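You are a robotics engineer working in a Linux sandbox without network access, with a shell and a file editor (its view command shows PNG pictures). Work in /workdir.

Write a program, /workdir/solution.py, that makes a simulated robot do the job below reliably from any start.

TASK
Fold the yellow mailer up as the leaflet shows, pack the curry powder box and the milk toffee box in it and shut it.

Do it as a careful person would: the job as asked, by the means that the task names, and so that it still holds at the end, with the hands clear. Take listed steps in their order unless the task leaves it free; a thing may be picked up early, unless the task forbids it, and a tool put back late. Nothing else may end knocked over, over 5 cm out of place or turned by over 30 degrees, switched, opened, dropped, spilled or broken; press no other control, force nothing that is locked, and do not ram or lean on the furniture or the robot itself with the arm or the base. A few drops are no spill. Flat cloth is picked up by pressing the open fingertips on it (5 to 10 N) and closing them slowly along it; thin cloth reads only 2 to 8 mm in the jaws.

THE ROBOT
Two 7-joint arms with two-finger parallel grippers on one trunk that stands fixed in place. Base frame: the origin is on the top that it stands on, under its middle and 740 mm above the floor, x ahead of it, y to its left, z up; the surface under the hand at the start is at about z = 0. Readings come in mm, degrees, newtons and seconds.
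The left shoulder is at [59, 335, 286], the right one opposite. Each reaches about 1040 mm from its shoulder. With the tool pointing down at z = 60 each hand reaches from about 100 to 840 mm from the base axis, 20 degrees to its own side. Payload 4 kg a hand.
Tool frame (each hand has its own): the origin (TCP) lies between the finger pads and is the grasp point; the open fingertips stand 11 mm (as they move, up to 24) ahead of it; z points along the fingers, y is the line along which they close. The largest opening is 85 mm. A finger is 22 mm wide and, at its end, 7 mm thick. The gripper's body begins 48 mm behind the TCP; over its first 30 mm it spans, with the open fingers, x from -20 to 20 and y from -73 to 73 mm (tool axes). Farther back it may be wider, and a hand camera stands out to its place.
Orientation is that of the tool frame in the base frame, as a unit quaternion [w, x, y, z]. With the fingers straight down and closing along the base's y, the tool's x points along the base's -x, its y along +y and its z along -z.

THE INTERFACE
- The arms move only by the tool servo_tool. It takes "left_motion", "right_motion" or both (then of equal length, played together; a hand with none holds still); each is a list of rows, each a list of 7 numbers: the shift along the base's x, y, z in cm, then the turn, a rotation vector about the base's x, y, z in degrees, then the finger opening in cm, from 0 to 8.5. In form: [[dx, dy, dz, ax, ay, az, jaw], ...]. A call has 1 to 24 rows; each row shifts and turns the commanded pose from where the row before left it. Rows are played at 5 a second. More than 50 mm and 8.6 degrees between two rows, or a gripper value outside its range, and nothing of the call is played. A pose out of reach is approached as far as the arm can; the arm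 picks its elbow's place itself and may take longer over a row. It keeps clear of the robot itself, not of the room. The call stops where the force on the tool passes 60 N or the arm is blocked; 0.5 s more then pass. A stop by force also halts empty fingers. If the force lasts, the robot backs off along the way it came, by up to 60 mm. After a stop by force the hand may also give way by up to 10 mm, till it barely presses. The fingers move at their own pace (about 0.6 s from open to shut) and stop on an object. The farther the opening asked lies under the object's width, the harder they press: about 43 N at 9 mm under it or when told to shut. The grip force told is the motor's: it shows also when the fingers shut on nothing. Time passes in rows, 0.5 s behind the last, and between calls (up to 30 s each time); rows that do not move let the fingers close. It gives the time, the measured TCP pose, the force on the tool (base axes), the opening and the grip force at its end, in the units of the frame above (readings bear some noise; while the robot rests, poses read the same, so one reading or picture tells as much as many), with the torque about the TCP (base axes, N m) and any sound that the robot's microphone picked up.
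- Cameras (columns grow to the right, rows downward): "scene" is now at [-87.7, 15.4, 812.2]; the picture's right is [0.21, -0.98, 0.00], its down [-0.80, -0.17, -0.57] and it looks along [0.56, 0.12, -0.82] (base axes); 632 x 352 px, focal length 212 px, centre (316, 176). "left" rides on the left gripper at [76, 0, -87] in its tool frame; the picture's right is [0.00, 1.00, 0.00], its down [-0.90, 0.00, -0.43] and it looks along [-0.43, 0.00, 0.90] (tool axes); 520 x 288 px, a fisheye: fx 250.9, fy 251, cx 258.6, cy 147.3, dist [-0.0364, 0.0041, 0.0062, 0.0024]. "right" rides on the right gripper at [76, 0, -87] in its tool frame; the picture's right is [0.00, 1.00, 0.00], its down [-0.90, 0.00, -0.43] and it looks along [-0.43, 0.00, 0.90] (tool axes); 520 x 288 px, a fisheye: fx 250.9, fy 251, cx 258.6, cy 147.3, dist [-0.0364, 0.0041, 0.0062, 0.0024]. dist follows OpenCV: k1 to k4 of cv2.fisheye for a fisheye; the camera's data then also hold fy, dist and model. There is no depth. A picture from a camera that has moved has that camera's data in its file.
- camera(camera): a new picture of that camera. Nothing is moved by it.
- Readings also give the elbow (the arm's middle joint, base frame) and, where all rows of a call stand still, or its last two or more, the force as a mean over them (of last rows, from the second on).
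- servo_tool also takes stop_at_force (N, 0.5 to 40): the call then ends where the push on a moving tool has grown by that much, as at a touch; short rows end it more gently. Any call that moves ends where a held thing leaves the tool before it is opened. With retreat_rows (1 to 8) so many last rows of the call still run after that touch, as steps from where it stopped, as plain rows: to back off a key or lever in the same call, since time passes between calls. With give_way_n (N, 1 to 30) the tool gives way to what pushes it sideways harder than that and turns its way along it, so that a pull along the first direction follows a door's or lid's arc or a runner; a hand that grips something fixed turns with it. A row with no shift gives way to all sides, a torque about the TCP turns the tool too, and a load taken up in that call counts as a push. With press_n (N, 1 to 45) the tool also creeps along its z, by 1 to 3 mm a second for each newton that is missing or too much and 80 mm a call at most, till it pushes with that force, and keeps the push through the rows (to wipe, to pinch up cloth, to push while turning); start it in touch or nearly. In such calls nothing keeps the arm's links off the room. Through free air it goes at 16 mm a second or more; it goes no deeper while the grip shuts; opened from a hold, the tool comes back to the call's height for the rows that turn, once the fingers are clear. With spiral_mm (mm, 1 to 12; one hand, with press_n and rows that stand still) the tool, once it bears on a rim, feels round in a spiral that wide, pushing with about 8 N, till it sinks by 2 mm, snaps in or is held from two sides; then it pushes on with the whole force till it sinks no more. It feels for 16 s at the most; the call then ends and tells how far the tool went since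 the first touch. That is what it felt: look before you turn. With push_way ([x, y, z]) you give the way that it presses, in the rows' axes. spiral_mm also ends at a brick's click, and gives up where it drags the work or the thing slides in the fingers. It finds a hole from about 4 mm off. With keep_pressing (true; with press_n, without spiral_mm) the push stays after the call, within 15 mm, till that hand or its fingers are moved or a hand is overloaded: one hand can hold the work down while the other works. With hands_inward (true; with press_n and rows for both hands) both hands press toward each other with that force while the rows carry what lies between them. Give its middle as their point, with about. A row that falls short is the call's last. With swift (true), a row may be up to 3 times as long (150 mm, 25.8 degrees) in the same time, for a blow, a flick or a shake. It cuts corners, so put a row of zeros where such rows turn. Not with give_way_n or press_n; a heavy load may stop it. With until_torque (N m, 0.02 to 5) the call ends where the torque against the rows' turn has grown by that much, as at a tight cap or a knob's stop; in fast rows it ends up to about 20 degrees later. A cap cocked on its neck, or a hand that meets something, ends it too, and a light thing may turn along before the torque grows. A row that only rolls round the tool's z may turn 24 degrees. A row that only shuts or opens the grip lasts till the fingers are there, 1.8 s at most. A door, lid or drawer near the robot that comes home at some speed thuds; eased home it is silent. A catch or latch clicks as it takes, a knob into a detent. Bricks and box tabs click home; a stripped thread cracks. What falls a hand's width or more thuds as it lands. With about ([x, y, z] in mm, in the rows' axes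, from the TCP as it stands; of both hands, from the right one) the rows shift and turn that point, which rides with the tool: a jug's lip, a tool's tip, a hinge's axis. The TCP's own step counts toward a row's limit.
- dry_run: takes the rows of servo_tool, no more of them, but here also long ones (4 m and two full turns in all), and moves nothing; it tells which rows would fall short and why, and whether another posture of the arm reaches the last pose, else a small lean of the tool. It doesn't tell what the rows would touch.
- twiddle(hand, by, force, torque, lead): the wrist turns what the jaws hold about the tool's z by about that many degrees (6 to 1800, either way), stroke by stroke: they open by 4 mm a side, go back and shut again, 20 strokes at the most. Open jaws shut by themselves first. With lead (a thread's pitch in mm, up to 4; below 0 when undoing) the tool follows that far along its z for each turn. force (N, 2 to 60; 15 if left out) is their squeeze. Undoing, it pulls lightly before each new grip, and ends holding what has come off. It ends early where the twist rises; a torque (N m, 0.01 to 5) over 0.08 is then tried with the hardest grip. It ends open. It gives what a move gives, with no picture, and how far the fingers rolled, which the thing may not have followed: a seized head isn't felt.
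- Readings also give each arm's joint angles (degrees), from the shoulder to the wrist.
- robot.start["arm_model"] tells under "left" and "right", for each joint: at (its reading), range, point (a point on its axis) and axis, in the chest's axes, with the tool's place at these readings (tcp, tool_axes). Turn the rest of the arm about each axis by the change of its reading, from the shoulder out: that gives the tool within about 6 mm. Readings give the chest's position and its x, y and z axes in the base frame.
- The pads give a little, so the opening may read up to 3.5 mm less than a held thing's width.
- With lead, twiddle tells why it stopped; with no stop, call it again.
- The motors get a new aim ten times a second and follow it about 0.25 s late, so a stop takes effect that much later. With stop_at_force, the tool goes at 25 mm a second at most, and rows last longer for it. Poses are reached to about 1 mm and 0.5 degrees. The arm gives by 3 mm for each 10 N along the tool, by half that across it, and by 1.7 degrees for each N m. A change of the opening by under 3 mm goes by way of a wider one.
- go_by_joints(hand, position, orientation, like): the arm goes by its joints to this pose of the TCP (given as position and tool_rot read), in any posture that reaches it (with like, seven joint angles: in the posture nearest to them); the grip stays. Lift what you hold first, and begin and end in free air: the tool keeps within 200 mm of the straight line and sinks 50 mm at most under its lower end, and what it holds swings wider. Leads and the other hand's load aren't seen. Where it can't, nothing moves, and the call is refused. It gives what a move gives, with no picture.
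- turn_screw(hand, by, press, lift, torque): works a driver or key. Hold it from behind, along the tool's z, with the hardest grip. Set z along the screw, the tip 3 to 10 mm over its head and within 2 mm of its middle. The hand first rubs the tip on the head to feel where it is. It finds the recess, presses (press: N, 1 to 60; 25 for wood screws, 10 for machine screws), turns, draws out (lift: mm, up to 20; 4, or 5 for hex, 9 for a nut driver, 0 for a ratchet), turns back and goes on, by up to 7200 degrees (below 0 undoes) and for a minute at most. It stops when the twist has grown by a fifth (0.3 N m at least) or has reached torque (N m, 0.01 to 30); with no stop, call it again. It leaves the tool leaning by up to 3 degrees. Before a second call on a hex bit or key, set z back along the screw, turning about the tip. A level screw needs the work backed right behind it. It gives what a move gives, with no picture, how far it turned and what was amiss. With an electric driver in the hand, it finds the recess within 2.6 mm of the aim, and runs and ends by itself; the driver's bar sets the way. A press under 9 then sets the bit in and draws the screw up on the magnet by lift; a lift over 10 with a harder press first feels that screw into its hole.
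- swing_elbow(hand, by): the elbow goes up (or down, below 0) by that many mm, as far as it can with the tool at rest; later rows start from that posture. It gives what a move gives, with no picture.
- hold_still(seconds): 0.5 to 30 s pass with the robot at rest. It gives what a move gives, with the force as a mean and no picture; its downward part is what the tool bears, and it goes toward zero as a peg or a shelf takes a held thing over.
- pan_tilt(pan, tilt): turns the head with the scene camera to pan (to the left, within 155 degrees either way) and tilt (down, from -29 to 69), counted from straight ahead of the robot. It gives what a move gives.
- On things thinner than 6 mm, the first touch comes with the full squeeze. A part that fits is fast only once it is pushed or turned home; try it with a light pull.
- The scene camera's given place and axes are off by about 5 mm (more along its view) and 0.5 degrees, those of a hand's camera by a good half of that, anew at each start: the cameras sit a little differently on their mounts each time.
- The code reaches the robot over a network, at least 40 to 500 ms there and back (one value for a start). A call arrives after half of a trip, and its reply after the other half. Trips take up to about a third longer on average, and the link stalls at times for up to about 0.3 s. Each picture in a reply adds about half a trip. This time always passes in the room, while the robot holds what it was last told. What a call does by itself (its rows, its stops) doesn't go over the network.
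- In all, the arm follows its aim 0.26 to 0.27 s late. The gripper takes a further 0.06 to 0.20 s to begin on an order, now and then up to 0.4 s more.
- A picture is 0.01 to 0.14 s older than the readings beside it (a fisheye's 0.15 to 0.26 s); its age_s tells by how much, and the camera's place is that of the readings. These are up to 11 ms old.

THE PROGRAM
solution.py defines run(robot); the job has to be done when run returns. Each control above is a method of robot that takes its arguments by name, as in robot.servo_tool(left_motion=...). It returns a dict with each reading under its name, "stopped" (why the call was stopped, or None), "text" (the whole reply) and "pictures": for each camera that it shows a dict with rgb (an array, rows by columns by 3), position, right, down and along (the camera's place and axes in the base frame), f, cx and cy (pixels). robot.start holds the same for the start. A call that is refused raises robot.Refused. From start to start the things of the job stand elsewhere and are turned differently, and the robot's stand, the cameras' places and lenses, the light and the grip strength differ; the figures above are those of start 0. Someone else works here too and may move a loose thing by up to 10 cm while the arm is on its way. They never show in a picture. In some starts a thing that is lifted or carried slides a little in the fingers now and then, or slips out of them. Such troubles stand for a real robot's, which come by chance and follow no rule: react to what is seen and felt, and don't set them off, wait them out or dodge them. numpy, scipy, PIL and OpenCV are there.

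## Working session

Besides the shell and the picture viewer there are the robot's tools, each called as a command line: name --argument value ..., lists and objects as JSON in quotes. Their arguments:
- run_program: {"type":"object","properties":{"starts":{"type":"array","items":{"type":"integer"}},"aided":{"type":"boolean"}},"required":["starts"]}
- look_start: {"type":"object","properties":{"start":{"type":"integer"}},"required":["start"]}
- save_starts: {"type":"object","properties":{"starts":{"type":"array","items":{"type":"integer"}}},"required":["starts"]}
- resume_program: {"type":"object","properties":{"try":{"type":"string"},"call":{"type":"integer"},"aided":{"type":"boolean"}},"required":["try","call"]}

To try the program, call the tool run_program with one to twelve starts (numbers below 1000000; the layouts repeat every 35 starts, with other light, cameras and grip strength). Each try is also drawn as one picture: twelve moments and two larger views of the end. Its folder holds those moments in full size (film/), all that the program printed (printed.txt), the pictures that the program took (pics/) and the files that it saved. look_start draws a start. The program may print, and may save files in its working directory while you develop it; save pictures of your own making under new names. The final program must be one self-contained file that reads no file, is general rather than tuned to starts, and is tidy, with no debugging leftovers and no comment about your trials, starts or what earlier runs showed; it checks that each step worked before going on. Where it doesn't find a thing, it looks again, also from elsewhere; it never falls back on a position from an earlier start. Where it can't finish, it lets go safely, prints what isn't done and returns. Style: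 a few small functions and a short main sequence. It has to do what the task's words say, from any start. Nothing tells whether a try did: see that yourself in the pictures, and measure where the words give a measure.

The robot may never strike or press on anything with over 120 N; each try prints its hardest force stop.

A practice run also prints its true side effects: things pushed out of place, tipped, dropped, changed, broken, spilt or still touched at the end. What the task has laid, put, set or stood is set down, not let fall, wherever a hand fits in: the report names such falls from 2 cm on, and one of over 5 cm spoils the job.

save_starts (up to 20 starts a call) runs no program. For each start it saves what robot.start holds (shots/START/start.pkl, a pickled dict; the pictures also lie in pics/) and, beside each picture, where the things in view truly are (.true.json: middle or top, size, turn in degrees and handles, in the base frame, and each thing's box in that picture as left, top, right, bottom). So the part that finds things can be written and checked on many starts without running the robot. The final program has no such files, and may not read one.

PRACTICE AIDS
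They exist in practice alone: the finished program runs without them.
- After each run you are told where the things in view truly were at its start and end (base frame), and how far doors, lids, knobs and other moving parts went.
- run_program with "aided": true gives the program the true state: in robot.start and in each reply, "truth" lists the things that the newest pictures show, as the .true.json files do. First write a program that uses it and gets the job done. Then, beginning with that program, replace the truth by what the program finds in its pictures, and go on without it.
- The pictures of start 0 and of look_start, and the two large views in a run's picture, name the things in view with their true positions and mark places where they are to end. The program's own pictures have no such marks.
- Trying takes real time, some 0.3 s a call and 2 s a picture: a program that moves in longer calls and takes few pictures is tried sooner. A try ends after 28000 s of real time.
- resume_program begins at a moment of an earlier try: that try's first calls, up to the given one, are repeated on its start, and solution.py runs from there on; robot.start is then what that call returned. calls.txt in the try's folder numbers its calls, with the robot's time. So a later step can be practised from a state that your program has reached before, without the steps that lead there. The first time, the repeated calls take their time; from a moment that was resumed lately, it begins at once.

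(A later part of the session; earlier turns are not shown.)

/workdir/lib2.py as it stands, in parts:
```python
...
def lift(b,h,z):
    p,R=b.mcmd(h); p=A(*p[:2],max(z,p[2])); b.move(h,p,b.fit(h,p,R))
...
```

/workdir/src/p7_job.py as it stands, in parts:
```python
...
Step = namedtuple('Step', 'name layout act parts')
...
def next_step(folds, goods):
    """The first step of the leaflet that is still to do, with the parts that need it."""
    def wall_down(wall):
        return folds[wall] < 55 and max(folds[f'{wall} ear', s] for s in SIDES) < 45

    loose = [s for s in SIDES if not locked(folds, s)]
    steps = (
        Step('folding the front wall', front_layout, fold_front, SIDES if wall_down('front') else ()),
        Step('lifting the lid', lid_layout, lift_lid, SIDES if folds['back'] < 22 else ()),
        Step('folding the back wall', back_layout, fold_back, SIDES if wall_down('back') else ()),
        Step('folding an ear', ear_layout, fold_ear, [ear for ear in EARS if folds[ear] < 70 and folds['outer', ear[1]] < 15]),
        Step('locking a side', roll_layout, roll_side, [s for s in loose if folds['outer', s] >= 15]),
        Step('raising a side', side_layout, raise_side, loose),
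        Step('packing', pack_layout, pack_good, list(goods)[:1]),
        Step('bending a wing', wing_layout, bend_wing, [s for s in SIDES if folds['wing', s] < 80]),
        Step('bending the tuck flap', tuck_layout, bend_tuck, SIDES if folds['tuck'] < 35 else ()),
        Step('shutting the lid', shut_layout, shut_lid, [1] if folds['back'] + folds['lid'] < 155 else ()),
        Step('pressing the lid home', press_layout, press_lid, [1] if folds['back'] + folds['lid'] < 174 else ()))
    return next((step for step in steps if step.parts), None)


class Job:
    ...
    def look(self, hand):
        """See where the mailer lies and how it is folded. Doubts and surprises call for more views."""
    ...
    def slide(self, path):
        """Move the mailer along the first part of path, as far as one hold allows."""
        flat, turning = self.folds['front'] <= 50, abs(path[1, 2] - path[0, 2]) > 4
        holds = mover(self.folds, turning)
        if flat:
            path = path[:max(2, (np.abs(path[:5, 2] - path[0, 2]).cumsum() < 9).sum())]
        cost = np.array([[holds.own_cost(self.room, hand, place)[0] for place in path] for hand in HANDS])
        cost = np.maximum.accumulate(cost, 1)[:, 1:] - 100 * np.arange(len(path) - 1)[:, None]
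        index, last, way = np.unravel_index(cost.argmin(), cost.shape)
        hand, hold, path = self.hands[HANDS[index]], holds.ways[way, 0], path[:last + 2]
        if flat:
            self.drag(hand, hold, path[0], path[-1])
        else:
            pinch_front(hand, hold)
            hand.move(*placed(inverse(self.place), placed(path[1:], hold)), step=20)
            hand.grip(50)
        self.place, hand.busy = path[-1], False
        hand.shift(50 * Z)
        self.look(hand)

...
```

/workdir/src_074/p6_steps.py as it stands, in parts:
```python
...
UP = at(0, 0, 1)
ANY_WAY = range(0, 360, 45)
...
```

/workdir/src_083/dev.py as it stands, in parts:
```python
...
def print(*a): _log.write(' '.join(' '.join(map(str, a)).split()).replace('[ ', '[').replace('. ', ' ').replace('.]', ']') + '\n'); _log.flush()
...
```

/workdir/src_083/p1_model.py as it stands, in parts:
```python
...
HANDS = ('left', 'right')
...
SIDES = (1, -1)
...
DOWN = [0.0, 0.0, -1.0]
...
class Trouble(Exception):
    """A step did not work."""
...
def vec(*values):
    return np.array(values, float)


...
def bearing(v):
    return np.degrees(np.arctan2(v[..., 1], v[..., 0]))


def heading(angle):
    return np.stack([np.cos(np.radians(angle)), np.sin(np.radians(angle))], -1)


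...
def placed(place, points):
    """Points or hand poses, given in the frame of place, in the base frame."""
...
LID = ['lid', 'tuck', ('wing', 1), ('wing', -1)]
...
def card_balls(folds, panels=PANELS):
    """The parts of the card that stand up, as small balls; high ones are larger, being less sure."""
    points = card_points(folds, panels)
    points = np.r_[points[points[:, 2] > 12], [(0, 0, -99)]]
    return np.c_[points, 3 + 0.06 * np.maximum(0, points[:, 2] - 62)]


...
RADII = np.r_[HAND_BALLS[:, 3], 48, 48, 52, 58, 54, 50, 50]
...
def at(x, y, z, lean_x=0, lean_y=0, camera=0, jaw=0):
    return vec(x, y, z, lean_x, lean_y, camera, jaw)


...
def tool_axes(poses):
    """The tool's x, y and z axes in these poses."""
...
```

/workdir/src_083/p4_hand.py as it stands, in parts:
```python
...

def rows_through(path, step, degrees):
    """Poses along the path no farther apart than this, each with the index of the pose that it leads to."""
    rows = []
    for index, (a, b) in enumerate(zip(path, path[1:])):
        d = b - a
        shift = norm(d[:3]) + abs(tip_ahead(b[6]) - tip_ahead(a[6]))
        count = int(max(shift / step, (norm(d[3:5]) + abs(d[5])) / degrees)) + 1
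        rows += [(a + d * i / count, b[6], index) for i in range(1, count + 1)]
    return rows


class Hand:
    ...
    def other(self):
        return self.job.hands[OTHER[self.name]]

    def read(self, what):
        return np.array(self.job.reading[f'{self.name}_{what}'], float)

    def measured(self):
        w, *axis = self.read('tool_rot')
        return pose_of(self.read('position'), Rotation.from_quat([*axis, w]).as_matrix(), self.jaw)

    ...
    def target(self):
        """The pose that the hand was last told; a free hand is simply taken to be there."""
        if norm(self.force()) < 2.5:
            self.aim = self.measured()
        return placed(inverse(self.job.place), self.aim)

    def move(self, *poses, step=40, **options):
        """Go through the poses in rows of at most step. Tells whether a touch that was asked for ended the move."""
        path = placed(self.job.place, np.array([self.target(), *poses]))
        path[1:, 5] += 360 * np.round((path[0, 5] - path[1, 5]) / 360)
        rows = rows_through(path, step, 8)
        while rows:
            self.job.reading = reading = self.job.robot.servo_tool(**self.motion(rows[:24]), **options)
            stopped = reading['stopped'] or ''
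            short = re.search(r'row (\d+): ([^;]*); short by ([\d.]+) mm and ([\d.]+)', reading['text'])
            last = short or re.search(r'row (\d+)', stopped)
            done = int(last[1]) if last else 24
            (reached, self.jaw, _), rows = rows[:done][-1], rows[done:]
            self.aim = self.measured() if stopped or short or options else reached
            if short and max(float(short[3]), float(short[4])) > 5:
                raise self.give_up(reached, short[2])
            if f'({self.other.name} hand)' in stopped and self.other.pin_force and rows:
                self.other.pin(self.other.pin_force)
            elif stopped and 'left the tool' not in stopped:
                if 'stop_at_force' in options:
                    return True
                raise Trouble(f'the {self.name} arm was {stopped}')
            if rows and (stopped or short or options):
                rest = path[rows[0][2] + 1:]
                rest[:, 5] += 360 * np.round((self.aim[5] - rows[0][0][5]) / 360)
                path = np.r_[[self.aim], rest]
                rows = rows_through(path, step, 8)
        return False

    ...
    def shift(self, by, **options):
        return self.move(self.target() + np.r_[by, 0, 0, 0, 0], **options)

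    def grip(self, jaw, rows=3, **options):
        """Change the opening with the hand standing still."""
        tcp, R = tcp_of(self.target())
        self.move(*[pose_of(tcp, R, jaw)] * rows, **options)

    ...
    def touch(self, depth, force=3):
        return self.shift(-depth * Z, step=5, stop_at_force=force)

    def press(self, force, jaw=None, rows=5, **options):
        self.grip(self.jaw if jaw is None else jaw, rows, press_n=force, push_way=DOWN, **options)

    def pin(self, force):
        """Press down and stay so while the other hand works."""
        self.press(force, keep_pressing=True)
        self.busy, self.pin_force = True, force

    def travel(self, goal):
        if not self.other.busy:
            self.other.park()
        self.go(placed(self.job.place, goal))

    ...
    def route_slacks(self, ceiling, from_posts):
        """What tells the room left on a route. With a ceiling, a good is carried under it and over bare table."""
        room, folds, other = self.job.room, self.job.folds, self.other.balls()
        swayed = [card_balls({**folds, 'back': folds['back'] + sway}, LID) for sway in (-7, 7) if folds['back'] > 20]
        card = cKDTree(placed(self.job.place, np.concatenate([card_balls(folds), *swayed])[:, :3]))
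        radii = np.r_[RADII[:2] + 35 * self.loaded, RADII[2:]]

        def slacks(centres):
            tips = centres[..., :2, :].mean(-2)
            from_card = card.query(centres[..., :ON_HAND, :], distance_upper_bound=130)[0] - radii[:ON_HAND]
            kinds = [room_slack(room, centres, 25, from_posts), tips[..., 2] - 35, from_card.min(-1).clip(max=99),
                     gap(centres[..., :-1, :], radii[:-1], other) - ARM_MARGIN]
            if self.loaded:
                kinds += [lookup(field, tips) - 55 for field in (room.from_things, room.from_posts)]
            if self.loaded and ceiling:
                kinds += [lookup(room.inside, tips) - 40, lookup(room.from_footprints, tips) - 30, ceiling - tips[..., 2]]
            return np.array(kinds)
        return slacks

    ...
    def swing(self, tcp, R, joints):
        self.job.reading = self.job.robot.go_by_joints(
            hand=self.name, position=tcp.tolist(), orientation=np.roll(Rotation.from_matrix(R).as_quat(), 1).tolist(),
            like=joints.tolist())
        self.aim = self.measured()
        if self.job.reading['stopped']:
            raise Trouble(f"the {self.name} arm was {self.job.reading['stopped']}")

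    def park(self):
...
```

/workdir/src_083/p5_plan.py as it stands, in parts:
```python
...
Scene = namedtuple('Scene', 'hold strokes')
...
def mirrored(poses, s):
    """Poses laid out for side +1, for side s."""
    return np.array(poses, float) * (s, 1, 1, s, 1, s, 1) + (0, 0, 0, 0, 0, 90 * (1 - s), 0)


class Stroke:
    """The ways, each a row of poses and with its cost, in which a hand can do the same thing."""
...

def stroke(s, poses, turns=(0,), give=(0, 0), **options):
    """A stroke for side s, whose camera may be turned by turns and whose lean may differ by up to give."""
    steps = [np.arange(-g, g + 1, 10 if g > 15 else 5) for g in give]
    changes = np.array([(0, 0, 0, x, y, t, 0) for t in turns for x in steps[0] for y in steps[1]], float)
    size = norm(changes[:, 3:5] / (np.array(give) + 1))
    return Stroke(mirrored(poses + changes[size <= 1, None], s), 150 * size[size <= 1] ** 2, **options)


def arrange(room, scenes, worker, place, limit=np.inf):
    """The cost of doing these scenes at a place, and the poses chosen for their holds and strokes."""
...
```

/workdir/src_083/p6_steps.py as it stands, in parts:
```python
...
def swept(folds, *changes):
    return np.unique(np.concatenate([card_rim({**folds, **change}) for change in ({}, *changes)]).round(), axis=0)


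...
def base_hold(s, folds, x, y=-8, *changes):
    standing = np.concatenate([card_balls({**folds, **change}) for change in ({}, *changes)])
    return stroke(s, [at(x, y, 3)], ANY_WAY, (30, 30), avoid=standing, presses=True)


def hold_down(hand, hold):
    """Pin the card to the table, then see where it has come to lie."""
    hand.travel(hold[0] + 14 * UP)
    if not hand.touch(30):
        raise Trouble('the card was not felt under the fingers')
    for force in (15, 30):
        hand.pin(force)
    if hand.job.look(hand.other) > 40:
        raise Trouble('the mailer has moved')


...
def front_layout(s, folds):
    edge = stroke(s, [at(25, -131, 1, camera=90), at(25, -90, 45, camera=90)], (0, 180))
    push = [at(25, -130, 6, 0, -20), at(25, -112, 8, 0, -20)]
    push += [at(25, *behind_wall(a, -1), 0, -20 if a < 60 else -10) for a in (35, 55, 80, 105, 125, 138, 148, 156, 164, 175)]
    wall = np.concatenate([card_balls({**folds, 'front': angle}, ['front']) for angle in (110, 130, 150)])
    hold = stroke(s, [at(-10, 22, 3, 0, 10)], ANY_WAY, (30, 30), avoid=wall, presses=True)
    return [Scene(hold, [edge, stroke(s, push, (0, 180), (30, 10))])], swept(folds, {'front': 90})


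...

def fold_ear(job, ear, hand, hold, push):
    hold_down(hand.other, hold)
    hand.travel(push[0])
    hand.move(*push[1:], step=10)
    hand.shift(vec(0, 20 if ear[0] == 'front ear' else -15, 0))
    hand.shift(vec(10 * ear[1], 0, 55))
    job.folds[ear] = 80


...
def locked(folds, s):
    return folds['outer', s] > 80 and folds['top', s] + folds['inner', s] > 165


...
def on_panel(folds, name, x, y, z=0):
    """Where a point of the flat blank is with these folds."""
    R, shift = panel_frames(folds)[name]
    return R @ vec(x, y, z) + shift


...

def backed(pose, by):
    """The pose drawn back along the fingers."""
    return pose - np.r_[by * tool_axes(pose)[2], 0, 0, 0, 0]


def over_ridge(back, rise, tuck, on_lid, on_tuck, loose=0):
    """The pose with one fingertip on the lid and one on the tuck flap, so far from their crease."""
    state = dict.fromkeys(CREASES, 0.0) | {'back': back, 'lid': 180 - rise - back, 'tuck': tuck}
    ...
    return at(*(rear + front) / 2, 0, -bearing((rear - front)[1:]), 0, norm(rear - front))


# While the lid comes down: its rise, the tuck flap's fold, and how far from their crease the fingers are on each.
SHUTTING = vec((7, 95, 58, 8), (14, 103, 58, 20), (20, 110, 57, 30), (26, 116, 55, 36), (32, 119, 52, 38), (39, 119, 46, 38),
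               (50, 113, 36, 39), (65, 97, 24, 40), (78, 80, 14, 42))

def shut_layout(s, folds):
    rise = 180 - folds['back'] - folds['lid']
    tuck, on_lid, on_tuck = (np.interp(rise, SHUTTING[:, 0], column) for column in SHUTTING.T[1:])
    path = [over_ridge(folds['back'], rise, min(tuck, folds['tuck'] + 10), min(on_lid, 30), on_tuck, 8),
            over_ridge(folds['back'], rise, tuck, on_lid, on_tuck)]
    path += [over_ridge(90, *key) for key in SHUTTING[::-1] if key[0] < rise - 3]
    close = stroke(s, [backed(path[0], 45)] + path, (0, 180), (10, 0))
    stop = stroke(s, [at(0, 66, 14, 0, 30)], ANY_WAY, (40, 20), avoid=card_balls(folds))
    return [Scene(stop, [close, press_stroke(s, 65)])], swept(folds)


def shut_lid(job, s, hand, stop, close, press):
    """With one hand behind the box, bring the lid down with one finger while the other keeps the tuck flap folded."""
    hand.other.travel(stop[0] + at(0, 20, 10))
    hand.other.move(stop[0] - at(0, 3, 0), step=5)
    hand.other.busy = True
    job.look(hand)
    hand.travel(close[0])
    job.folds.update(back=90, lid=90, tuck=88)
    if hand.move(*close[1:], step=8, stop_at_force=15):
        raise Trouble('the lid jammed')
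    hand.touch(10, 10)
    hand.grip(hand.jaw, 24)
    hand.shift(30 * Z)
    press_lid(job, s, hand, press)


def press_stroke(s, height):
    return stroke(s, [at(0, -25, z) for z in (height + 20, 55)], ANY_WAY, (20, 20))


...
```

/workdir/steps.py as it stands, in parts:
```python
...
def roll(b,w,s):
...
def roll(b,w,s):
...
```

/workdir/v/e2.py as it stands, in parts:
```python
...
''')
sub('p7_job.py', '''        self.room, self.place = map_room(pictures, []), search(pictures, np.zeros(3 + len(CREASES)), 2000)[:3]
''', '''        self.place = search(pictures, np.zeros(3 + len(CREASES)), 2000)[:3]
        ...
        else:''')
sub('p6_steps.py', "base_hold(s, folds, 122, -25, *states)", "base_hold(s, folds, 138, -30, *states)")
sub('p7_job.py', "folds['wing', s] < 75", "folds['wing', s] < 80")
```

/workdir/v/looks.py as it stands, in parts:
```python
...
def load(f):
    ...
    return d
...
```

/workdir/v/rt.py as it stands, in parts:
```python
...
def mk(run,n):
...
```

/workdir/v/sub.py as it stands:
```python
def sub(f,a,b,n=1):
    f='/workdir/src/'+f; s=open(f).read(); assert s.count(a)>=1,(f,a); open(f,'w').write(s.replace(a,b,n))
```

```bash
cd /workdir; for s in 12 0 10 5 4 7 13 24 18 32 22 8; do echo == $s; awk '/AT fold ear/{p=1; sub(/ t=.*/,""); sub(/AT fold ear \[[^]]*\]/,""); printf "%s", $0; next} p==1&&/LOOK/{match($0,/F=[0-9]+ B=[0-9]+/); printf " %s", substr($0,RSTART,RLENGTH); p=2; next} p==2&&/fold_ear/{sub(/^[0-9]+ fold_ear/,""); print " ->" $0; p=0}' runs/084_start$s/log.txt | grep front | sed "s/('front ear', //" | cut -c1-170; done
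```

```text
== 12
256  1) left [-30 0 270] [0 -25 270] F=81 B=84 -> L[61 -36 37] f[1 1 1] | fe+=156 m[-5 -0 -1 0]
354  -1) right [10 10 0] [-5 -25 -90] F=90 B=68 -> R[-61 -38 36] f[0 1 1] | fe-=159 F=74 B=67 m[4 0 -0 0]
== 0
329  1) left [-30 0 270] [0 -25 270] F=92 B=75 -> L[61 -36 37] f[1 0 1] | fe+=132 F=82 m[-14 1 -7 0]
484  -1) left [10 10 0] [-5 -25 -90] F=89 B=65 -> L[-59 -35 36] f[-1 1 0] | fe-=160 F=77
718  1) left [-20 0 180] [0 -25 270] F=89 B=83 -> L[60 -36 36] f[2 3 -0] | fe+=172
== 10
310  1) left [-30 0 270] [5 -25 270] F=90 B=84 -> L[59 -37 37] f[-1 1 1] | fe+=172 F=80
409  -1) right [10 10 0] [-5 -25 -90] F=90 B=70 -> R[-61 -37 36] f[-0 -0 0] | fe-=160 F=74
== 5
291  1) left [-30 0 225] [0 -25 270] F=90 B=82 -> L[61 -37 36] f[0 0 1] | fe+=159 F=81 m[-4 -1 -0 0]
388  -1) right [10 10 0] [-5 -25 -90] F=89 B=67 -> R[-60 -36 36] f[-0 1 0] | fe-=160 F=76
== 4
313  1) left [-30 0 270] [5 -25 270] F=90 B=84 -> L[86 -38 42] f[35 -4 -2] | fe+=96 F=93 o-=6 m[-4 -2 -4 5]
374  1) left [-30 0 225] [0 -25 270] F=89 B=83 -> L[60 -36 36] f[1 1 0] | fe+=170 F=81 B=81
471  -1) right [10 10 0] [-5 -25 -90] F=90 B=69 -> R[-61 -36 36] f[-1 -0 1] | fe-=161 F=76
== 7
273  1) left [-30 0 270] [0 -25 270] F=83 B=85 -> L[84 -42 43] f[34 -7 0] | fe+=96 F=93 B=84 o-=6 m[-9 1 -3 5]
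332  1) left [-30 0 270] [5 -25 270] F=88 B=83 -> L[59 -38 37] f[0 0 0] | fe+=172 F=81
430  -1) right [10 10 0] [-5 -25 -90] F=90 B=69 -> R[-60 -37 36] f[-0 0 1] | fe-=161 F=74 m[2 0 -1 0]
698  -1) right [20 0 0] [0 -25 -90] F=88 B=88 -> R[-62 -34 36] f[-2 3 1] | fe-=172 t+=91 F=84 m[6 3 -2 0]
== 13
349  1) left [-20 0 180] [0 -25 270] F=87 B=81 -> L[60 -37 36] f[0 0 -0] | fe+=166 F=71 m[-4 4 3 0]
424  -1) left [10 10 0] [-5 -25 -90] F=73 B=65 -> L[-60 -37 36] f[-1 1 1] | fe-=161
== 24
344  1) left [-30 0 225] [0 -25 270] F=89 B=84 -> L[81 -36 33] f[30 -3 -0] | fe+=78 F=93 o+=-6 o-=3 m[-22 2 4 2]
434  -1) left [10 10 0] [-5 -25 -90] F=89 B=65 -> L[-60 -36 35] f[-1 -0 -1] | fe-=159 F=76
489  1) left [-20 0 180] [0 -25 270] F=89 B=69 -> L[61 -37 37] f[1 2 0] | fe+=166 F=72 m[-2 3 3 0]
== 18
328  -1) left [30 0 -90] [-5 -25 -90] F=88 B=83 -> L[-60 -37 37] f[-0 1 -1] | fe-=164 F=81
366  1) left [-20 0 180] [0 -25 270] F=85 B=78 -> L[60 -37 36] f[1 1 0] | fe+=158 F=75 m[-5 -0 1 0]
== 32
413  -1) right [10 10 0] [-5 -25 -90] F=88 B=68 -> R[-60 -37 35] f[0 1 -0] | fe-=168 F=80 m[0 1 -0 0]
472  1) left [-20 0 180] [0 -25 270] F=89 B=69 -> L[86 -39 33] f[31 -7 3] | fe+=90 F=93 o-=4 m[-14 -2 1 3]
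567  1) right [-20 10 180] [0 -25 270] F=91 B=65 -> R[59 -37 36] f[1 1 -0] | fe+=158 be-=88 F=75 m[-5 0 -0 0]
== 22
312  1) left [-30 0 225] [0 -25 270] F=90 B=83 -> L[77 -27 38] f[0 0 -0] | fe+=131 F=80 m[-2 1 0 0]
410  -1) right [10 10 0] [-5 -25 -90] F=90 B=69 -> R[-61 -36 37] f[-1 0 -1] | fe-=154 F=75 m[6 1 0 0]
== 8
321  -1) left [30 0 -45] [0 -25 -90] F=89 B=84 -> L[-93 -37 41] f[-31 -3 2] | fe-=89 F=93 o+=5 m[5 -0 -1 4]
382  -1) left [30 0 -90] [-5 -25 -90] F=89 B=83 -> L[-60 -36 36] f[-0 1 1] | fe-=163 F=81
485  1) right [-10 10 180] [5 -25 270] F=89 B=68 -> R[60 -38 36] f[1 1 0] | fe+=164 F=74 B=67
785  -1) left [20 0 0] [0 -25 -90] F=86 B=88 -> L[-60 -37 35] f[-1 1 0] | fe-=172
```

```bash
cd /workdir/v; cat > lf.py <<'E'
import pickle,glob,cv2,numpy as np,sys
ims=[]
for f in sorted(glob.glob(f'../runs/{sys.argv[1]}/look*.pkl')):
    L=pickle.load(open(f,'rb')); p=[p for p in L['pics'] if p['camera']=='scene'][0]
    im=cv2.imdecode(p['rgb'],1)[...,::-1][70:220,220:350].copy(); im=np.clip(im*1.5,0,255).astype(np.uint8); cv2.putText(im,f[-8:-4],(2,12),0,.45,(0,255,255),1); cv2.line(im,(58,120),(58,149),(0,0,255),1); ims.append(im)
ims=ims[::int(sys.argv[2])]
while len(ims)%10: ims.append(0*ims[0])
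cv2.imwrite('lf.png',np.vstack([np.hstack(ims[i:i+10]) for i in range(0,len(ims),10)]))
E
python lf.py 084_start0 2
```

```text
(no output)
```

View /workdir/v/lf.png

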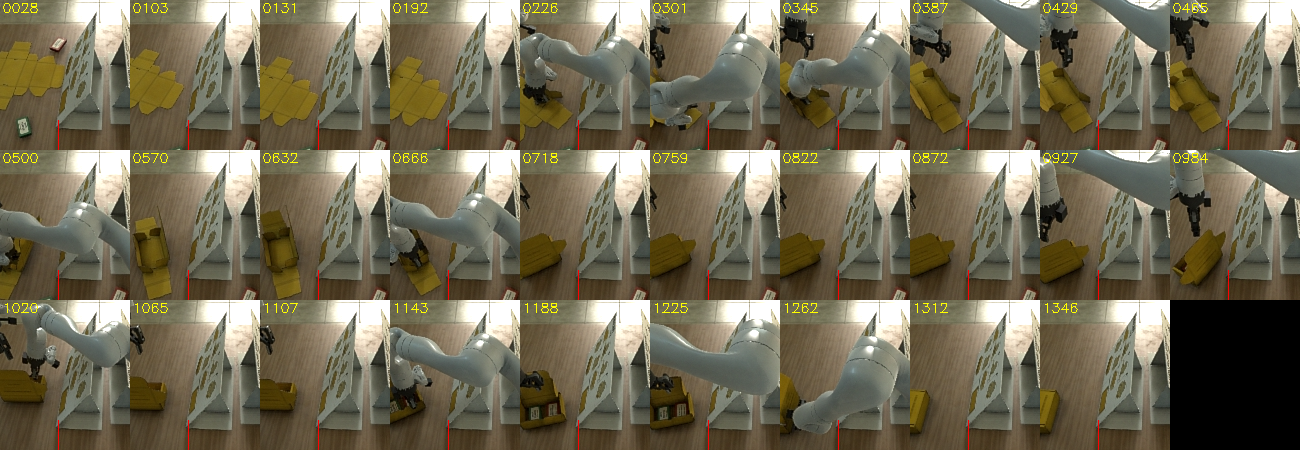

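```bash
cd /workdir/v; python - <<'E'
from sub import sub
# --- move(): overload of the pinning hand, slower turning with short steps
sub('p4_hand.py','''        rows = rows_through(path, step, 8)
        while rows:
''','''        rows, overloads = rows_through(path, step), 0
        while rows:
''')
sub('p4_hand.py','''            done = int(last[1]) if last else 24
            (reached, self.jaw, _), rows = rows[:done][-1], rows[done:]
''','''            done = int(last[1]) if last else min(24, len(rows))
            reached, self.jaw, _ = rows[done - 1]
''')
sub('p4_hand.py','''            if f'({self.other.name} hand)' in stopped and self.other.pin_force and rows:
                self.other.pin(self.other.pin_force)
''','''            if overloads < 2 and self.other.pin_again(stopped):
                done, overloads = max(0, done - 2), overloads + 1
''')
sub('p4_hand.py','''            if rows and (stopped or short or options):
''','''            rows = rows[done:]
            if rows and (stopped or short or options):
''')
sub('p4_hand.py','''                rows = rows_through(path, step, 8)
        return False''','''                rows = rows_through(path, step)
        return False''')
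sub('p4_hand.py','''def rows_through(path, step, degrees):
    """Poses along the path no farther apart than this, each with the index of the pose that it leads to."""''','''def rows_through(path, step):
    """Poses along the path no farther apart than step, each with an opening and the index of the pose that it leads to."""''')
sub('p4_hand.py','/ degrees)) + 1','/ min(8, step))) + 1')
sub('p4_hand.py','''    def travel(self, goal):''','''    def pin_again(self, stopped):
        """Take up the pressing anew if it is this hand's overload that has stopped a move."""
        if self.pin_force and f'({self.name} hand)' in stopped:
            self.pin(self.pin_force)
            return True
        return False

    def travel(self, goal):''')
sub('p4_hand.py','''        self.job.reading = self.job.robot.go_by_joints(
            hand=self.name, position=tcp.tolist(), orientation=np.roll(Rotation.from_matrix(R).as_quat(), 1).tolist(),
            like=joints.tolist())
        self.aim = self.measured()
        if self.job.reading['stopped']:
            raise Trouble(f"the {self.name} arm was {self.job.reading['stopped']}")
''','''        for _ in range(2):
            self.job.reading = self.job.robot.go_by_joints(
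                hand=self.name, position=tcp.tolist(), orientation=np.roll(Rotation.from_matrix(R).as_quat(), 1).tolist(),
                like=joints.tolist())
            self.aim, stopped = self.measured(), self.job.reading['stopped']
            if not stopped:
                return
            if not self.other.pin_again(stopped):
                break
        raise Trouble(f'the {self.name} arm was {stopped}')
''')
# --- routes keep farther from the card
sub('p4_hand.py','radii = np.r_[RADII[:2] + 35 * self.loaded, RADII[2:]]','radii = np.r_[RADII[:2] + (35 if self.loaded else 6), RADII[2:]]')
# --- holds are come to along the fingers
sub('p5_plan.py','''def stroke(s, poses, turns=(0,), give=(0, 0), **options):
    """A stroke for side s, whose camera may be turned by turns and whose lean may differ by up to give."""''',
'''def backed(poses, by):
    """The poses drawn back along the fingers."""
    return poses - by * tool_axes(poses)[2] @ np.eye(3, 7)


def stroke(s, poses, turns=(0,), give=(0, 0), approach=0, **options):
    """A stroke for side s, whose camera may be turned by turns and whose lean may differ by up to give.

    With approach, it begins so far back along the fingers."""''')
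sub('p5_plan.py','''    return Stroke(mirrored(poses + changes[size <= 1, None], s), 150 * size[size <= 1] ** 2, **options)''',
'''    ways = mirrored(poses + changes[size <= 1, None], s)
    if approach:
        ways = np.concatenate([backed(ways[:, :1], approach), ways], 1)
    return Stroke(ways, 150 * size[size <= 1] ** 2, **options)''')
sub('p6_steps.py','''def backed(pose, by):
    """The pose drawn back along the fingers."""
    return pose - np.r_[by * tool_axes(pose)[2], 0, 0, 0, 0]


''','')
sub('p6_steps.py','''    return stroke(s, [at(x, y, 3)], ANY_WAY, (30, 30), avoid=standing, presses=True)''',
'''    approach = 90 if folds['front ear', 1] + folds['front ear', -1] > 0 else 20
    return stroke(s, [at(x, y, 3)], ANY_WAY, (30, 30), approach, avoid=standing, presses=True)''')
sub('p6_steps.py','''    hand.travel(hold[0] + 14 * UP)
    if not hand.touch(30):''','''    hand.travel(hold[0] + 10 * UP)
    hand.move(hold[1] + 10 * UP, step=20)
    if not hand.touch(26):''')
sub('p6_steps.py',"ANY_WAY, (30, 30), avoid=wall, presses=True)","ANY_WAY, (30, 30), 20, avoid=wall, presses=True)")
# --- ear jam
sub('p6_steps.py','''    hand.move(*push[1:], step=10)
    hand.shift(vec(0, 20 if''','''    push_ear(hand, ear[1], push[1:])
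    hand.shift(vec(0, 20 if''')
sub('p6_steps.py','''def fold_ear(job''','''def push_ear(hand, s, path):
    """Push an ear round; where its corner catches on the floor, lift it over with the finger's friction."""
    for _ in range(3):
        if not hand.move(*path, step=10, stop_at_force=9) or s * hand.pose()[0] < 68:
            return
        hand.shift(vec(-4 * s, -2, 9))
        path = path[s * path[:, 0] < s * hand.pose()[0]]
        path[:, 2] = min(45, hand.pose()[2])
    raise Trouble('the ear jammed')


def fold_ear(job''')
# --- shutting
sub('p6_steps.py','''SHUTTING = vec((7, 95, 58, 8), (14, 103, 58, 20), (20, 110, 57, 30), (26, 116, 55, 36), (32, 119, 52, 38), (39, 119, 46, 38),
               (50, 113, 36, 39), (65, 97, 24, 40), (78, 80, 14, 42))''','''SHUTTING = vec((7, 95, 58, 8), (14, 103, 58, 20), (20, 111, 57, 30), (26, 119, 55, 36), (32, 124, 52, 38),
               (39, 124, 46, 38), (50, 118, 36, 39), (65, 100, 24, 40), (78, 80, 14, 42))
GIVES_WAY = at(0, 3, 0)  # the box does so under the fingers''')
sub('p6_steps.py',"path += [over_ridge(90, *key) for key","path += [over_ridge(90, *key) + GIVES_WAY for key")
sub('p6_steps.py','''    return [Scene(stop, [close, press_stroke(s, 65)])], swept(folds)


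def shut_lid(job, s, hand, stop, close, press):''','''    nudge = stroke(s, [at(x, -16, 90, 0, -15) for x in (35, -35)], ANY_WAY, (10, 5), avoid=card_balls(folds))
    return [Scene(stop, [close, press_stroke(s, 65)] + [nudge] * bool(rise > 72))], swept(folds)


def nudge_goods(hand, above):
    """Drag each good to the back of the box under a fingertip, so that the tuck flap finds room."""
    hand.travel(above[0])
    for pose in above:
        hand.move(pose, pose - 60 * UP, step=20)
        hand.touch(16)
        hand.press(4, rows=2)
        hand.move(hand.target() + at(0, 16, 0), step=3, press_n=4, push_way=DOWN)
        hand.shift(10 * Z)
        hand.move(pose, step=20)


def shut_lid(job, s, hand, stop, close, press, nudge=None):''')
sub('p6_steps.py','''    hand.other.busy = True
    job.look(hand)
    hand.travel(close[0])''','''    hand.other.busy = True
    if nudge is not None:
        nudge_goods(hand, nudge)
    job.look(hand)
    hand.travel(close[0])''')
sub('p6_steps.py','''def press_stroke(s, height):''','''def reopen_layout(s, folds):
    hinge = on_panel(folds, 'lid', 0, 112.5)[1:]
    first = bearing((on_panel(folds, 'tuck', 0, 266)[1:] - hinge) * (-1, 1)) - 11
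    arc = [(175, first), *((120, angle) for angle in np.linspace(first, 90, 7))]
    path = [at(0, *hinge + radius * heading(180 - angle), 0, min(-50, angle / 4 - 72)) for radius, angle in arc]
    hold = stroke(s, [at(-85, -36, 63, -30)], (0, 180), (0, 20), 30, avoid=card_balls(folds, LID))
    return [Scene(hold, [stroke(s, path, (0, 90, 180), (20, 0))])], swept(folds, {'lid': -10})


def reopen_lid(job, s, hand, hold, lift):
    """Where the tuck flap has stayed outside, push the lid up again from under it."""
    hold_down(hand.other, hold, (10,))
    hand.travel(lift[0])
    hand.move(*lift[1:], step=10)
    hand.grip(0, 15)
    hand.move(backed(hand.target(), 90), step=10)
    job.folds['lid'] = 20


def press_stroke(s, height):''')
sub('p6_steps.py','def hold_down(hand, hold):','def hold_down(hand, hold, forces=(15, 30)):')
sub('p6_steps.py','for force in (15, 30):','for force in forces:')
sub('p7_job.py','''    loose = [s for s in SIDES if not locked(folds, s)]
''','''    loose, rise = [s for s in SIDES if not locked(folds, s)], 180 - folds['back'] - folds['lid']
''')
sub('p7_job.py','''        Step('bending a wing', wing_layout, bend_wing, [s for s in SIDES if folds['wing', s] < 80]),
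        Step('bending the tuck flap', tuck_layout, bend_tuck, SIDES if folds['tuck'] < 35 else ()),
        Step('shutting the lid', shut_layout, shut_lid, [1] if folds['back'] + folds['lid'] < 155 else ()),
        Step('pressing the lid home', press_layout, press_lid, [1] if folds['back'] + folds['lid'] < 174 else ()))''',
'''        Step('bending a wing', wing_layout, bend_wing, [s for s in SIDES if folds['wing', s] < 80 and rise > 65]),
        Step('bending the tuck flap', tuck_layout, bend_tuck, SIDES if folds['tuck'] < 35 and rise > 65 else ()),
        Step('shutting the lid', shut_layout, shut_lid, [1] if rise > 48 else ()),
        Step('opening the lid again', reopen_layout, reopen_lid, SIDES if rise > 25 and folds['tuck'] < 75 else ()),
        Step('pressing the lid home', press_layout, press_lid, [1] if rise > 6 else ()))''')
sub('p7_job.py',"placed(path[1:], hold)), step=20)","placed(path[1:], hold)), step=5 if self.packed else 20)")
E
cd ..; ./b.sh False; cat v/st.py
```

```text
import sys; sys.path.insert(0,'..')
import pickle,glob,time,numpy as np, builtins as b
from solution import *
run=sys.argv[1]; fs=sorted(glob.glob(f'../runs/{run}/state*'),key=lambda f:int(f.split('state')[1][:-4])); last=None
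for f in fs:
    S=pickle.load(open(f,'rb')); goods={g:S['goods'][g.name] for g in GOODS if g.name in S['goods']}
    step=next_step(S['folds'],goods)
    if step is None or (step.name,*step.parts)==last: continue
    last=(step.name,*step.parts); room=Room(*S['room']); t=time.time()
    try: st=find_station(room,S['place'],S['folds'],{p:step.layout(p,S['folds']) for p in step.parts},HANDS,[])
    except Trouble as e: b.print(S['n'],step.name,e); continue
    c=arrange(room,step.layout(st.part,S['folds'])[0],st.worker,st.place)[0]
    b.print(S['n'],step.name,S['place'],'->',st.place,'%.0f own %.0f'%(st.cost,c),st.part if not isinstance(st.part,Good) else '',st.worker,'%.0fs'%(time.time()-t),flush=True)
```

```bash
cd /workdir/v; python - <<'E'
from sub import sub
sub('p6_steps.py','''    approach = 90 if folds['front ear', 1] + folds['front ear', -1] > 0 else 20
''','')
sub('p6_steps.py','(30, 30), approach, avoid=standing','(30, 30), 75, avoid=standing')
E
cd ..; ./b.sh False; cd v; (python st.py 084_start22 > o1.txt 2>&1 &  python st.py 084_start18 > o2.txt 2>&1; wait); cat o1.txt o2.txt
```

```text
29 folding the front wall [ 505.  444. -170.] -> [ 485.  444. -200.] 408 own 262 -1 left 18s
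129 lifting the lid [ 484.  450. -187.] -> [ 424.  410. -307.] 256 own 31 -1 left 5s
250 folding the back wall [ 428.  410. -307.] -> [ 428.  410. -307.] 162 own 162 -1 left 1s
294 folding an ear [ 447.  403. -314.] -> [ 447.  403. -284.] 311 own 167 ('front ear', 1) left 16s
352 folding an ear [ 452.  406. -284.] -> [ 452.  406. -284.] 169 own 169 ('back ear', 1) left 0s
392 folding an ear [ 454.  408. -284.] -> [ 354.  408. -299.] 241 own 79 ('front ear', -1) right 6s
467 folding an ear [ 355.  410. -299.] -> [ 455.  330. -329.] 271 own 94 ('back ear', -1) right 4s
527 raising a side [ 456.  330. -329.] -> [ 396.  390. -239.] 234 own 31 1 left 6s
613 locking a side [ 437.  334. -328.] -> [ 357.  374. -268.] 190 own 0 1 left 2s
682 raising a side [ 353.  382. -266.] -> [ 393.  342. -146.] 399 own 176 -1 left 6s
764 locking a side [ 373.  244. -160.] -> [ 373.  244. -160.] 161 own 161 -1 left 0s
815 packing [ 375.  246. -160.] -> [ 375.  246. -160.] 0 own 0  left 0s
864 packing [ 377.  243. -160.] -> [ 377.  243. -160.] 0 own 0  right 0s
913 bending a wing [ 417.  261. -192.] -> [ 337.  281. -132.] 233 own 56 -1 left 6s
974 bending a wing [ 336.  280. -132.] -> [396. 260. -12.] 369 own 142 1 left 7s
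1034 bending the tuck flap [395. 266. -12.] -> [ 395.  326. -327.] 341 own 179 1 left 13s
1096 shutting the lid [393. 327.  34.] -> [533. 267.  49.] 269 own 86 1 left 12s
1162 opening the lid again there is no room for the hands
29 folding the front wall [176.  21.  64.] -> [176.  21.  64.] 406 own 406 1 right 43s
107 lifting the lid [175.  22.  66.] -> [175. -58. 336.] 232 own 32 1 left 3s
223 folding the back wall [172. -61. -23.] -> [ 192. -101.  -53.] 292 own 140 1 left 8s
304 folding an ear [ 205. -104.  -86.] -> [ 205. -104. -221.] 483 own 255 ('front ear', 1) left 18s
366 folding an ear [ 204. -106. -221.] -> [ 204. -106. -221.] 191 own 191 ('back ear', -1) right 3s
406 folding an ear [ 207. -103. -217.] -> [ 207. -103. -217.] 91 own 91 ('back ear', -1) right 0s
442 folding an ear [ 208. -103. -217.] -> [ 208.  117. -307.] 326 own 80 ('back ear', 1) left 5s
504 raising a side [ 207.  117. -307.] -> [ 207.  117. -307.] 34 own 34 1 left 0s
565 locking a side [ 207.  118. -308.] -> [ 207.  118. -308.] 0 own 0 1 left 0s
616 raising a side [ 204.  124. -306.] -> [ 224.   24. -246.] 299 own 115 -1 right 5s
737 locking a side [ 219.  -25. -248.] -> [ 259.  -85. -263.] 353 own 195 -1 right 7s
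849 packing [ 207. -130. -232.] -> [ 207. -130. -232.] 0 own 0  left 0s
884 packing [ 202. -135. -233.] -> [ 202. -135. -233.] 5 own 5  left 0s
934 bending a wing [ 199. -140. -235.] -> [ 219. -140. -175.] 203 own 34 -1 right 4s
992 bending a wing [ 217. -141. -176.] -> [ 257. -141. -266.] 385 own 176 1 left 6s
1054 bending the tuck flap [ 255. -143. -267.] -> [ 255. -143. -267.] 173 own 173 1 left 3s
1094 shutting the lid [ 254. -142. -267.] -> [ 194. -122. -147.] 366 own 143 1 right 14s
```

```bash
cd /workdir/v; python - <<'E'
from sub import sub
s=open('/workdir/src/p6_steps.py').read()
a=s.index('def reopen_layout'); b_=s.index('def reopen_lid')
sub('p6_steps.py',s[a:b_],'''def reopen_layout(s, folds):
    hinge = on_panel(folds, 'lid', 0, 112.5)[1:]
    first = bearing((on_panel(folds, 'tuck', 0, 266)[1:] - hinge) * (-1, 1)) - 11
    ways = np.array([[at(55 * np.cos(np.radians(way)), *hinge + 122 * heading(180 - angle), *65 * heading(way), camera)
                      for angle in np.linspace(first, 90, 7)] for way in range(-90, 1, 15) for camera in ANY_WAY])
    lift = Stroke(mirrored(np.concatenate([backed(ways[:, :1], 55), ways], 1), s), np.zeros(len(ways)))
    hold = stroke(s, [at(-85, -36, 63, -30)], (0, 180), (0, 20), 30, avoid=card_balls(folds, LID))
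    return [Scene(hold, [lift])], swept(folds, {'lid': -10})


''')
E
cd ..; ./b.sh False; cd v; cat > ro.py <<'E'
from rt import *
for run,n in (('084_start22',1162),('084_start4',1301),('084_start12',1097),('084_start5',1155),('084_start13',1119),('084_start18',1112),('084_start0',1247),('084_start8',1258)):
    j=mk(run,n); f=dict(j.folds,back=91,lid=54,tuck=42)
    for s in SIDES:
        for w in HANDS:
            c,ways=arrange(j.room,reopen_layout(s,f)[0],w,j.place); b.print(run,s,w,round(c),ways[0][1][3:6],ways[1][1])
E
python ro.py
```

```text
084_start22 1 left 13720 [-30.   0.   0.] [ 55. -70.  83.  65.   0. 315.   0.]
084_start22 1 right 146803 [-30.  20. 180.] [  0. -70.  83.   0. -65.   0.   0.]
084_start22 -1 left 327841 [30. 20.  0.] [-14. -70.  83. -17. -63.   0.   0.]
084_start22 -1 right 26912 [30.  0.  0.] [-39. -70.  83. -46. -46. -90.   0.]
084_start4 1 left 32459 [-30.  20.   0.] [ 55. -70.  83.  65.   0. 315.   0.]
084_start4 1 right 38973 [-30.  10.   0.] [  0. -70.  83.   0. -65.   0.   0.]
084_start4 -1 left 246789 [ 30. -20.   0.] [-55. -70.  83. -65.   0. 135.   0.]
084_start4 -1 right 36992 [30.  0.  0.] [-55. -70.  83. -65.   0. 135.   0.]
084_start12 1 left 197009 [-30.  20. 180.] [  0. -70.  83.   0. -65.   0.   0.]
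084_start12 1 right 27510 [-30. -20. 180.] [ 55. -70.  83.  65.   0. 315.   0.]
084_start12 -1 left 790 [ 30.  20. 180.] [ -0. -70.  83.  -0. -65. 180.   0.]
084_start12 -1 right 522051 [ 30. -20.   0.] [ -0. -70.  83.  -0. -65. 180.   0.]
084_start5 1 left 21402 [-30.  20.   0.] [ 55. -70.  83.  65.   0. 315.   0.]
084_start5 1 right 111032 [-30.  10.   0.] [  0. -70.  83.   0. -65.   0.   0.]
084_start5 -1 left 296511 [30. 20.  0.] [-53. -70.  83. -63. -17. 135.   0.]
084_start5 -1 right 33282 [30.  0.  0.] [-55. -70.  83. -65.   0. 135.   0.]
084_start13 1 left 8200 [-30.  10. 180.] [ 55. -70.  83.  65.   0. 315.   0.]
084_start13 1 right 1687 [-30. -20.   0.] [ 53. -70.  83.  63. -17.   0.   0.]
084_start13 -1 left 4222 [30.  0.  0.] [ -0. -70.  83.  -0. -65.  45.   0.]
084_start13 -1 right 9760 [30.  0.  0.] [-14. -70.  83. -17. -63.   0.   0.]
084_start18 1 left 8712 [-30.   0. 180.] [ 14. -70.  83.  17. -63. 180.   0.]
084_start18 1 right 7114 [-30.   0. 180.] [  0. -70.  83.   0. -65. 135.   0.]
084_start18 -1 left 1427 [ 30. -20.   0.] [-53. -70.  83. -63. -17. 180.   0.]
084_start18 -1 right 6374 [30. 10.  0.] [ -55.  -70.   83.  -65.    0. -135.    0.]
084_start0 1 left 44811 [-30.  20. 180.] [  0. -70.  83.   0. -65.   0.   0.]
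084_start0 1 right 25164 [-30.  20. 180.] [ 55. -70.  83.  65.   0. 270.   0.]
084_start0 -1 left 22539 [30. 20.  0.] [ -0. -70.  83.  -0. -65. 180.   0.]
084_start0 -1 right 257816 [ 30. -20.   0.] [-55. -70.  83. -65.   0. -90.   0.]
084_start8 1 left 19169 [-30.   0.   0.] [ 55. -70.  83.  65.   0. 315.   0.]
084_start8 1 right 152540 [-30.  20. 180.] [  0. -70.  83.   0. -65.   0.   0.]
084_start8 -1 left 337416 [30. 20.  0.] [-14. -70.  83. -17. -63.   0.   0.]
084_start8 -1 right 40328 [30.  0.  0.] [-28. -70.  83. -33. -56.   0.   0.]
```

```bash
cd /workdir/v; python - <<'E'
from sub import sub
s=open('/workdir/src/p6_steps.py').read()
a=s.index('def reopen_layout'); b_=s.index('def press_stroke')
sub('p6_steps.py',s[a:b_],'')
sub('p6_steps.py','def hold_down(hand, hold, forces=(15, 30)):','def hold_down(hand, hold):')
sub('p6_steps.py','for force in forces:','for force in (15, 30):')
sub('p7_job.py','''[1] if rise > 48 else ()),
        Step('opening the lid again', reopen_layout, reopen_lid, SIDES if rise > 25 and folds['tuck'] < 75 else ()),
''','''[1] if rise > 25 else ()),
''')
E
cd ..; ./b.sh False; ls runs | grep -E "start(15|19)$"; ./sm.sh 082_start15 150; grep -c . runs/082_start15/log.txt; ls shots | tr '\n' ' '
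```

```text
003_start15
064_start19
065_start19
074_start19
077_start19
079_start19
080_start15
082_start15
SURVEY [92 -132 -90] [228 151 66] [199 -299 55] [230 150 -115] [201 -301 -126]
refused go_by_joints it found no way there; nothing moved
refused go_by_joints it found no way there; nothing moved
refused go_by_joints it found no way there; nothing moved
refused go_by_joints it found no way there; nothing moved
refused go_by_joints it found no way there; nothing moved
folding the front wall: the left hand fell short: there is no free way
refused go_by_joints it found no way there; nothing moved
refused go_by_joints it found no way there; nothing moved
refused go_by_joints it found no way there; nothing moved
refused go_by_joints it found no way there; nothing moved
refused go_by_joints it found no way there; nothing moved
folding the front wall: the left hand fell short: there is no free way
refused go_by_joints it found no way there; nothing moved
refused go_by_joints it found no way there; nothing moved
refused go_by_joints it found no way there; nothing moved
refused go_by_joints it found no way there; nothing moved
refused go_by_joints it found no way there; nothing moved
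folding the front wall: the left hand fell short: there is no free way
END cpu 138
58
0 1 10 11 12 13 15 16 17 18 19 2 21 22 23 24 25 26 27 28 29 3 30 31 32 33 34 4 49 5 6 7 8 9 
```

```bash
cd /workdir; grep -v " pry " runs/082_start15/log.txt | cut -c1-130 | head -90; cat v/room.py
```

```text
2 park L[506 260 384] f[-1 -0 -1] | m[92 -134 -90 0]
8 look_round |
10 look_round |
12 look_round |
16 travel R[431 201 343][8 -13 35] | m[6 -5 0 0]
31 LOOK [92 -132 -90] | v3 s0.90 7s e(1.7,-0.3,0.2)
SURVEY [92 -132 -90] [228 151 66] [199 -299 55] [230 150 -115] [201 -301 -126]
36 GOOD curry [230 151 66] M [-284 136] moved 1 e(-0.7,-0.9)
40 pick_up R[-284 136 12] f[-0 0 -1] |
42 pick_up R[-283 137 14] f[0 1 -0] j52.8 |
43 put_aside R[-405 136 17] f[-0 -1 -1] j52.8 |
44 touch R[-404 136 3] f[-1 -1 0] j52.8 |
46 release R[-402 136 50] f[-0 -1 -0] j61.4 |
57 GOOD milk [200 -303 54] M [170 109] moved 4 e(1.9,0.8)
60 pick_up L[168 109 14] f[0 0 0] |
62 pick_up L[170 108 16] f[-0 -1 -1] j48.0 |
63 put_aside L[-312 196 18] f[-0 0 -2] j48.0 |
64 touch L[-312 197 4] f[-1 -1 0] j48.0 |
66 release L[-314 197 51] f[-0 -1 -1] j55.1 |
refused go_by_joints it found no way there; nothing moved
refused go_by_joints it found no way there; nothing moved
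refused go_by_joints it found no way there; nothing moved
refused go_by_joints it found no way there; nothing moved
refused go_by_joints it found no way there; nothing moved
folding the front wall: the left hand fell short: there is no free way
72 let_go L[-182 -1 38] f[1 -0 1] j61.9 |
73 let_go L[-182 -1 85] f[1 0 -0] j61.9 |
83 LOOK [92 -132 -90] | v1 s0.83 4s e(1.6,-0.4,0.2)
refused go_by_joints it found no way there; nothing moved
refused go_by_joints it found no way there; nothing moved
refused go_by_joints it found no way there; nothing moved
refused go_by_joints it found no way there; nothing moved
refused go_by_joints it found no way there; nothing moved
folding the front wall: the left hand fell short: there is no free way
93 let_go L[-202 13 53] f[1 -0 1] j62.0 |
94 let_go L[-202 13 86] f[0 0 0] j62.0 |
104 LOOK [92 -132 -90] | v1 s0.84 3s e(1.7,-0.3,0.2)
109 GOOD curry [228 270 66] M [-403 135] moved 2 e(-0.2,-0.7)
113 pick_up R[-403 136 12] f[-0 -0 -1] |
115 pick_up R[-401 135 16] f[1 -0 0] j53.3 |
116 put_aside R[-377 407 15] f[1 0 -1] j53.3 |
117 touch R[-376 407 3] f[-0 0 1] j53.3 |
119 release R[-375 407 48] f[-0 -0 -0] j61.3 |
128 GOOD milk [334 166 33] M [-299 240] moved 46 e(-2.7,-4.8)
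137 GOOD milk [334 161 34] M [-294 240] moved 4 e(-0.1,-1.1)
141 pick_up R[-292 236 17] f[-1 -1 -0] |
143 pick_up R[-294 240 20] f[-0 -0 -1] j51.5 |
144 put_aside R[256 228 21] f[-4 -0 4] j50.8 | m[7 -48 -12 0]
145 touch R[256 227 21] f[-1 -1 0] j50.8 |
147 release R[255 228 69] f[-1 0 0] j55.8 |
refused go_by_joints it found no way there; nothing moved
refused go_by_joints it found no way there; nothing moved
refused go_by_joints it found no way there; nothing moved
refused go_by_joints it found no way there; nothing moved
refused go_by_joints it found no way there; nothing moved
folding the front wall: the left hand fell short: there is no free way
166 LOOK [44 -138 -102] | v1 s0.88 26s e(1.0,0.0,-0.0)
END cpu 138
from ev import *
def roomim(run,i=-1):
    fs=sorted(glob.glob(f'../runs/{run}/state*'),key=lambda f:int(f.split('state')[1][:-4])); S=pickle.load(open(fs[i],'rb')); table,h=S['room']
    im=np.zeros(h.shape+(3,),np.uint8); im[table]=(90,120,150); im[h>0]=np.c_[60+h[h>0]*.6,0*h[h>0],255-h[h>0]*.8]
    k=4; im=cv2.resize(im,None,fx=k,fy=k,interpolation=cv2.INTER_NEAREST)
    def px(p): return (int((p[1]-CORNER[1])/CELL*k+k/2),int((p[0]-CORNER[0])/CELL*k+k/2))
    for q in placed(S['place'],card_rim(S['folds'])): cv2.circle(im,px(q),1,(0,255,255),-1)
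    for g,p in S['goods'].items(): cv2.circle(im,px(p),14,(0,255,0),2)
    for n,t in S['T'].items():
        if 'mailer' not in n and 'centre' in t: cv2.circle(im,px(t['centre']),3,(255,255,255),-1)
    return im[::-1,::-1],S
if __name__=='__main__':
    im,S=roomim(sys.argv[1]); print({n:t['centre'] for n,t in S['T'].items() if 'mailer' not in n and t['centre'][1]>300})
    f=cv2.imread(f'../runs/{sys.argv[1]}/film.png'); ps=sorted(glob.glob(f'../runs/{sys.argv[1]}/pics/*scene.png')); a=np.vstack([cv2.imread(p) for p in (ps[3],ps[-2])])
    cv2.imwrite('a.png',np.hstack([np.vstack([im,np.zeros((704-im.shape[0],im.shape[1],3),np.uint8)]),a]))
```

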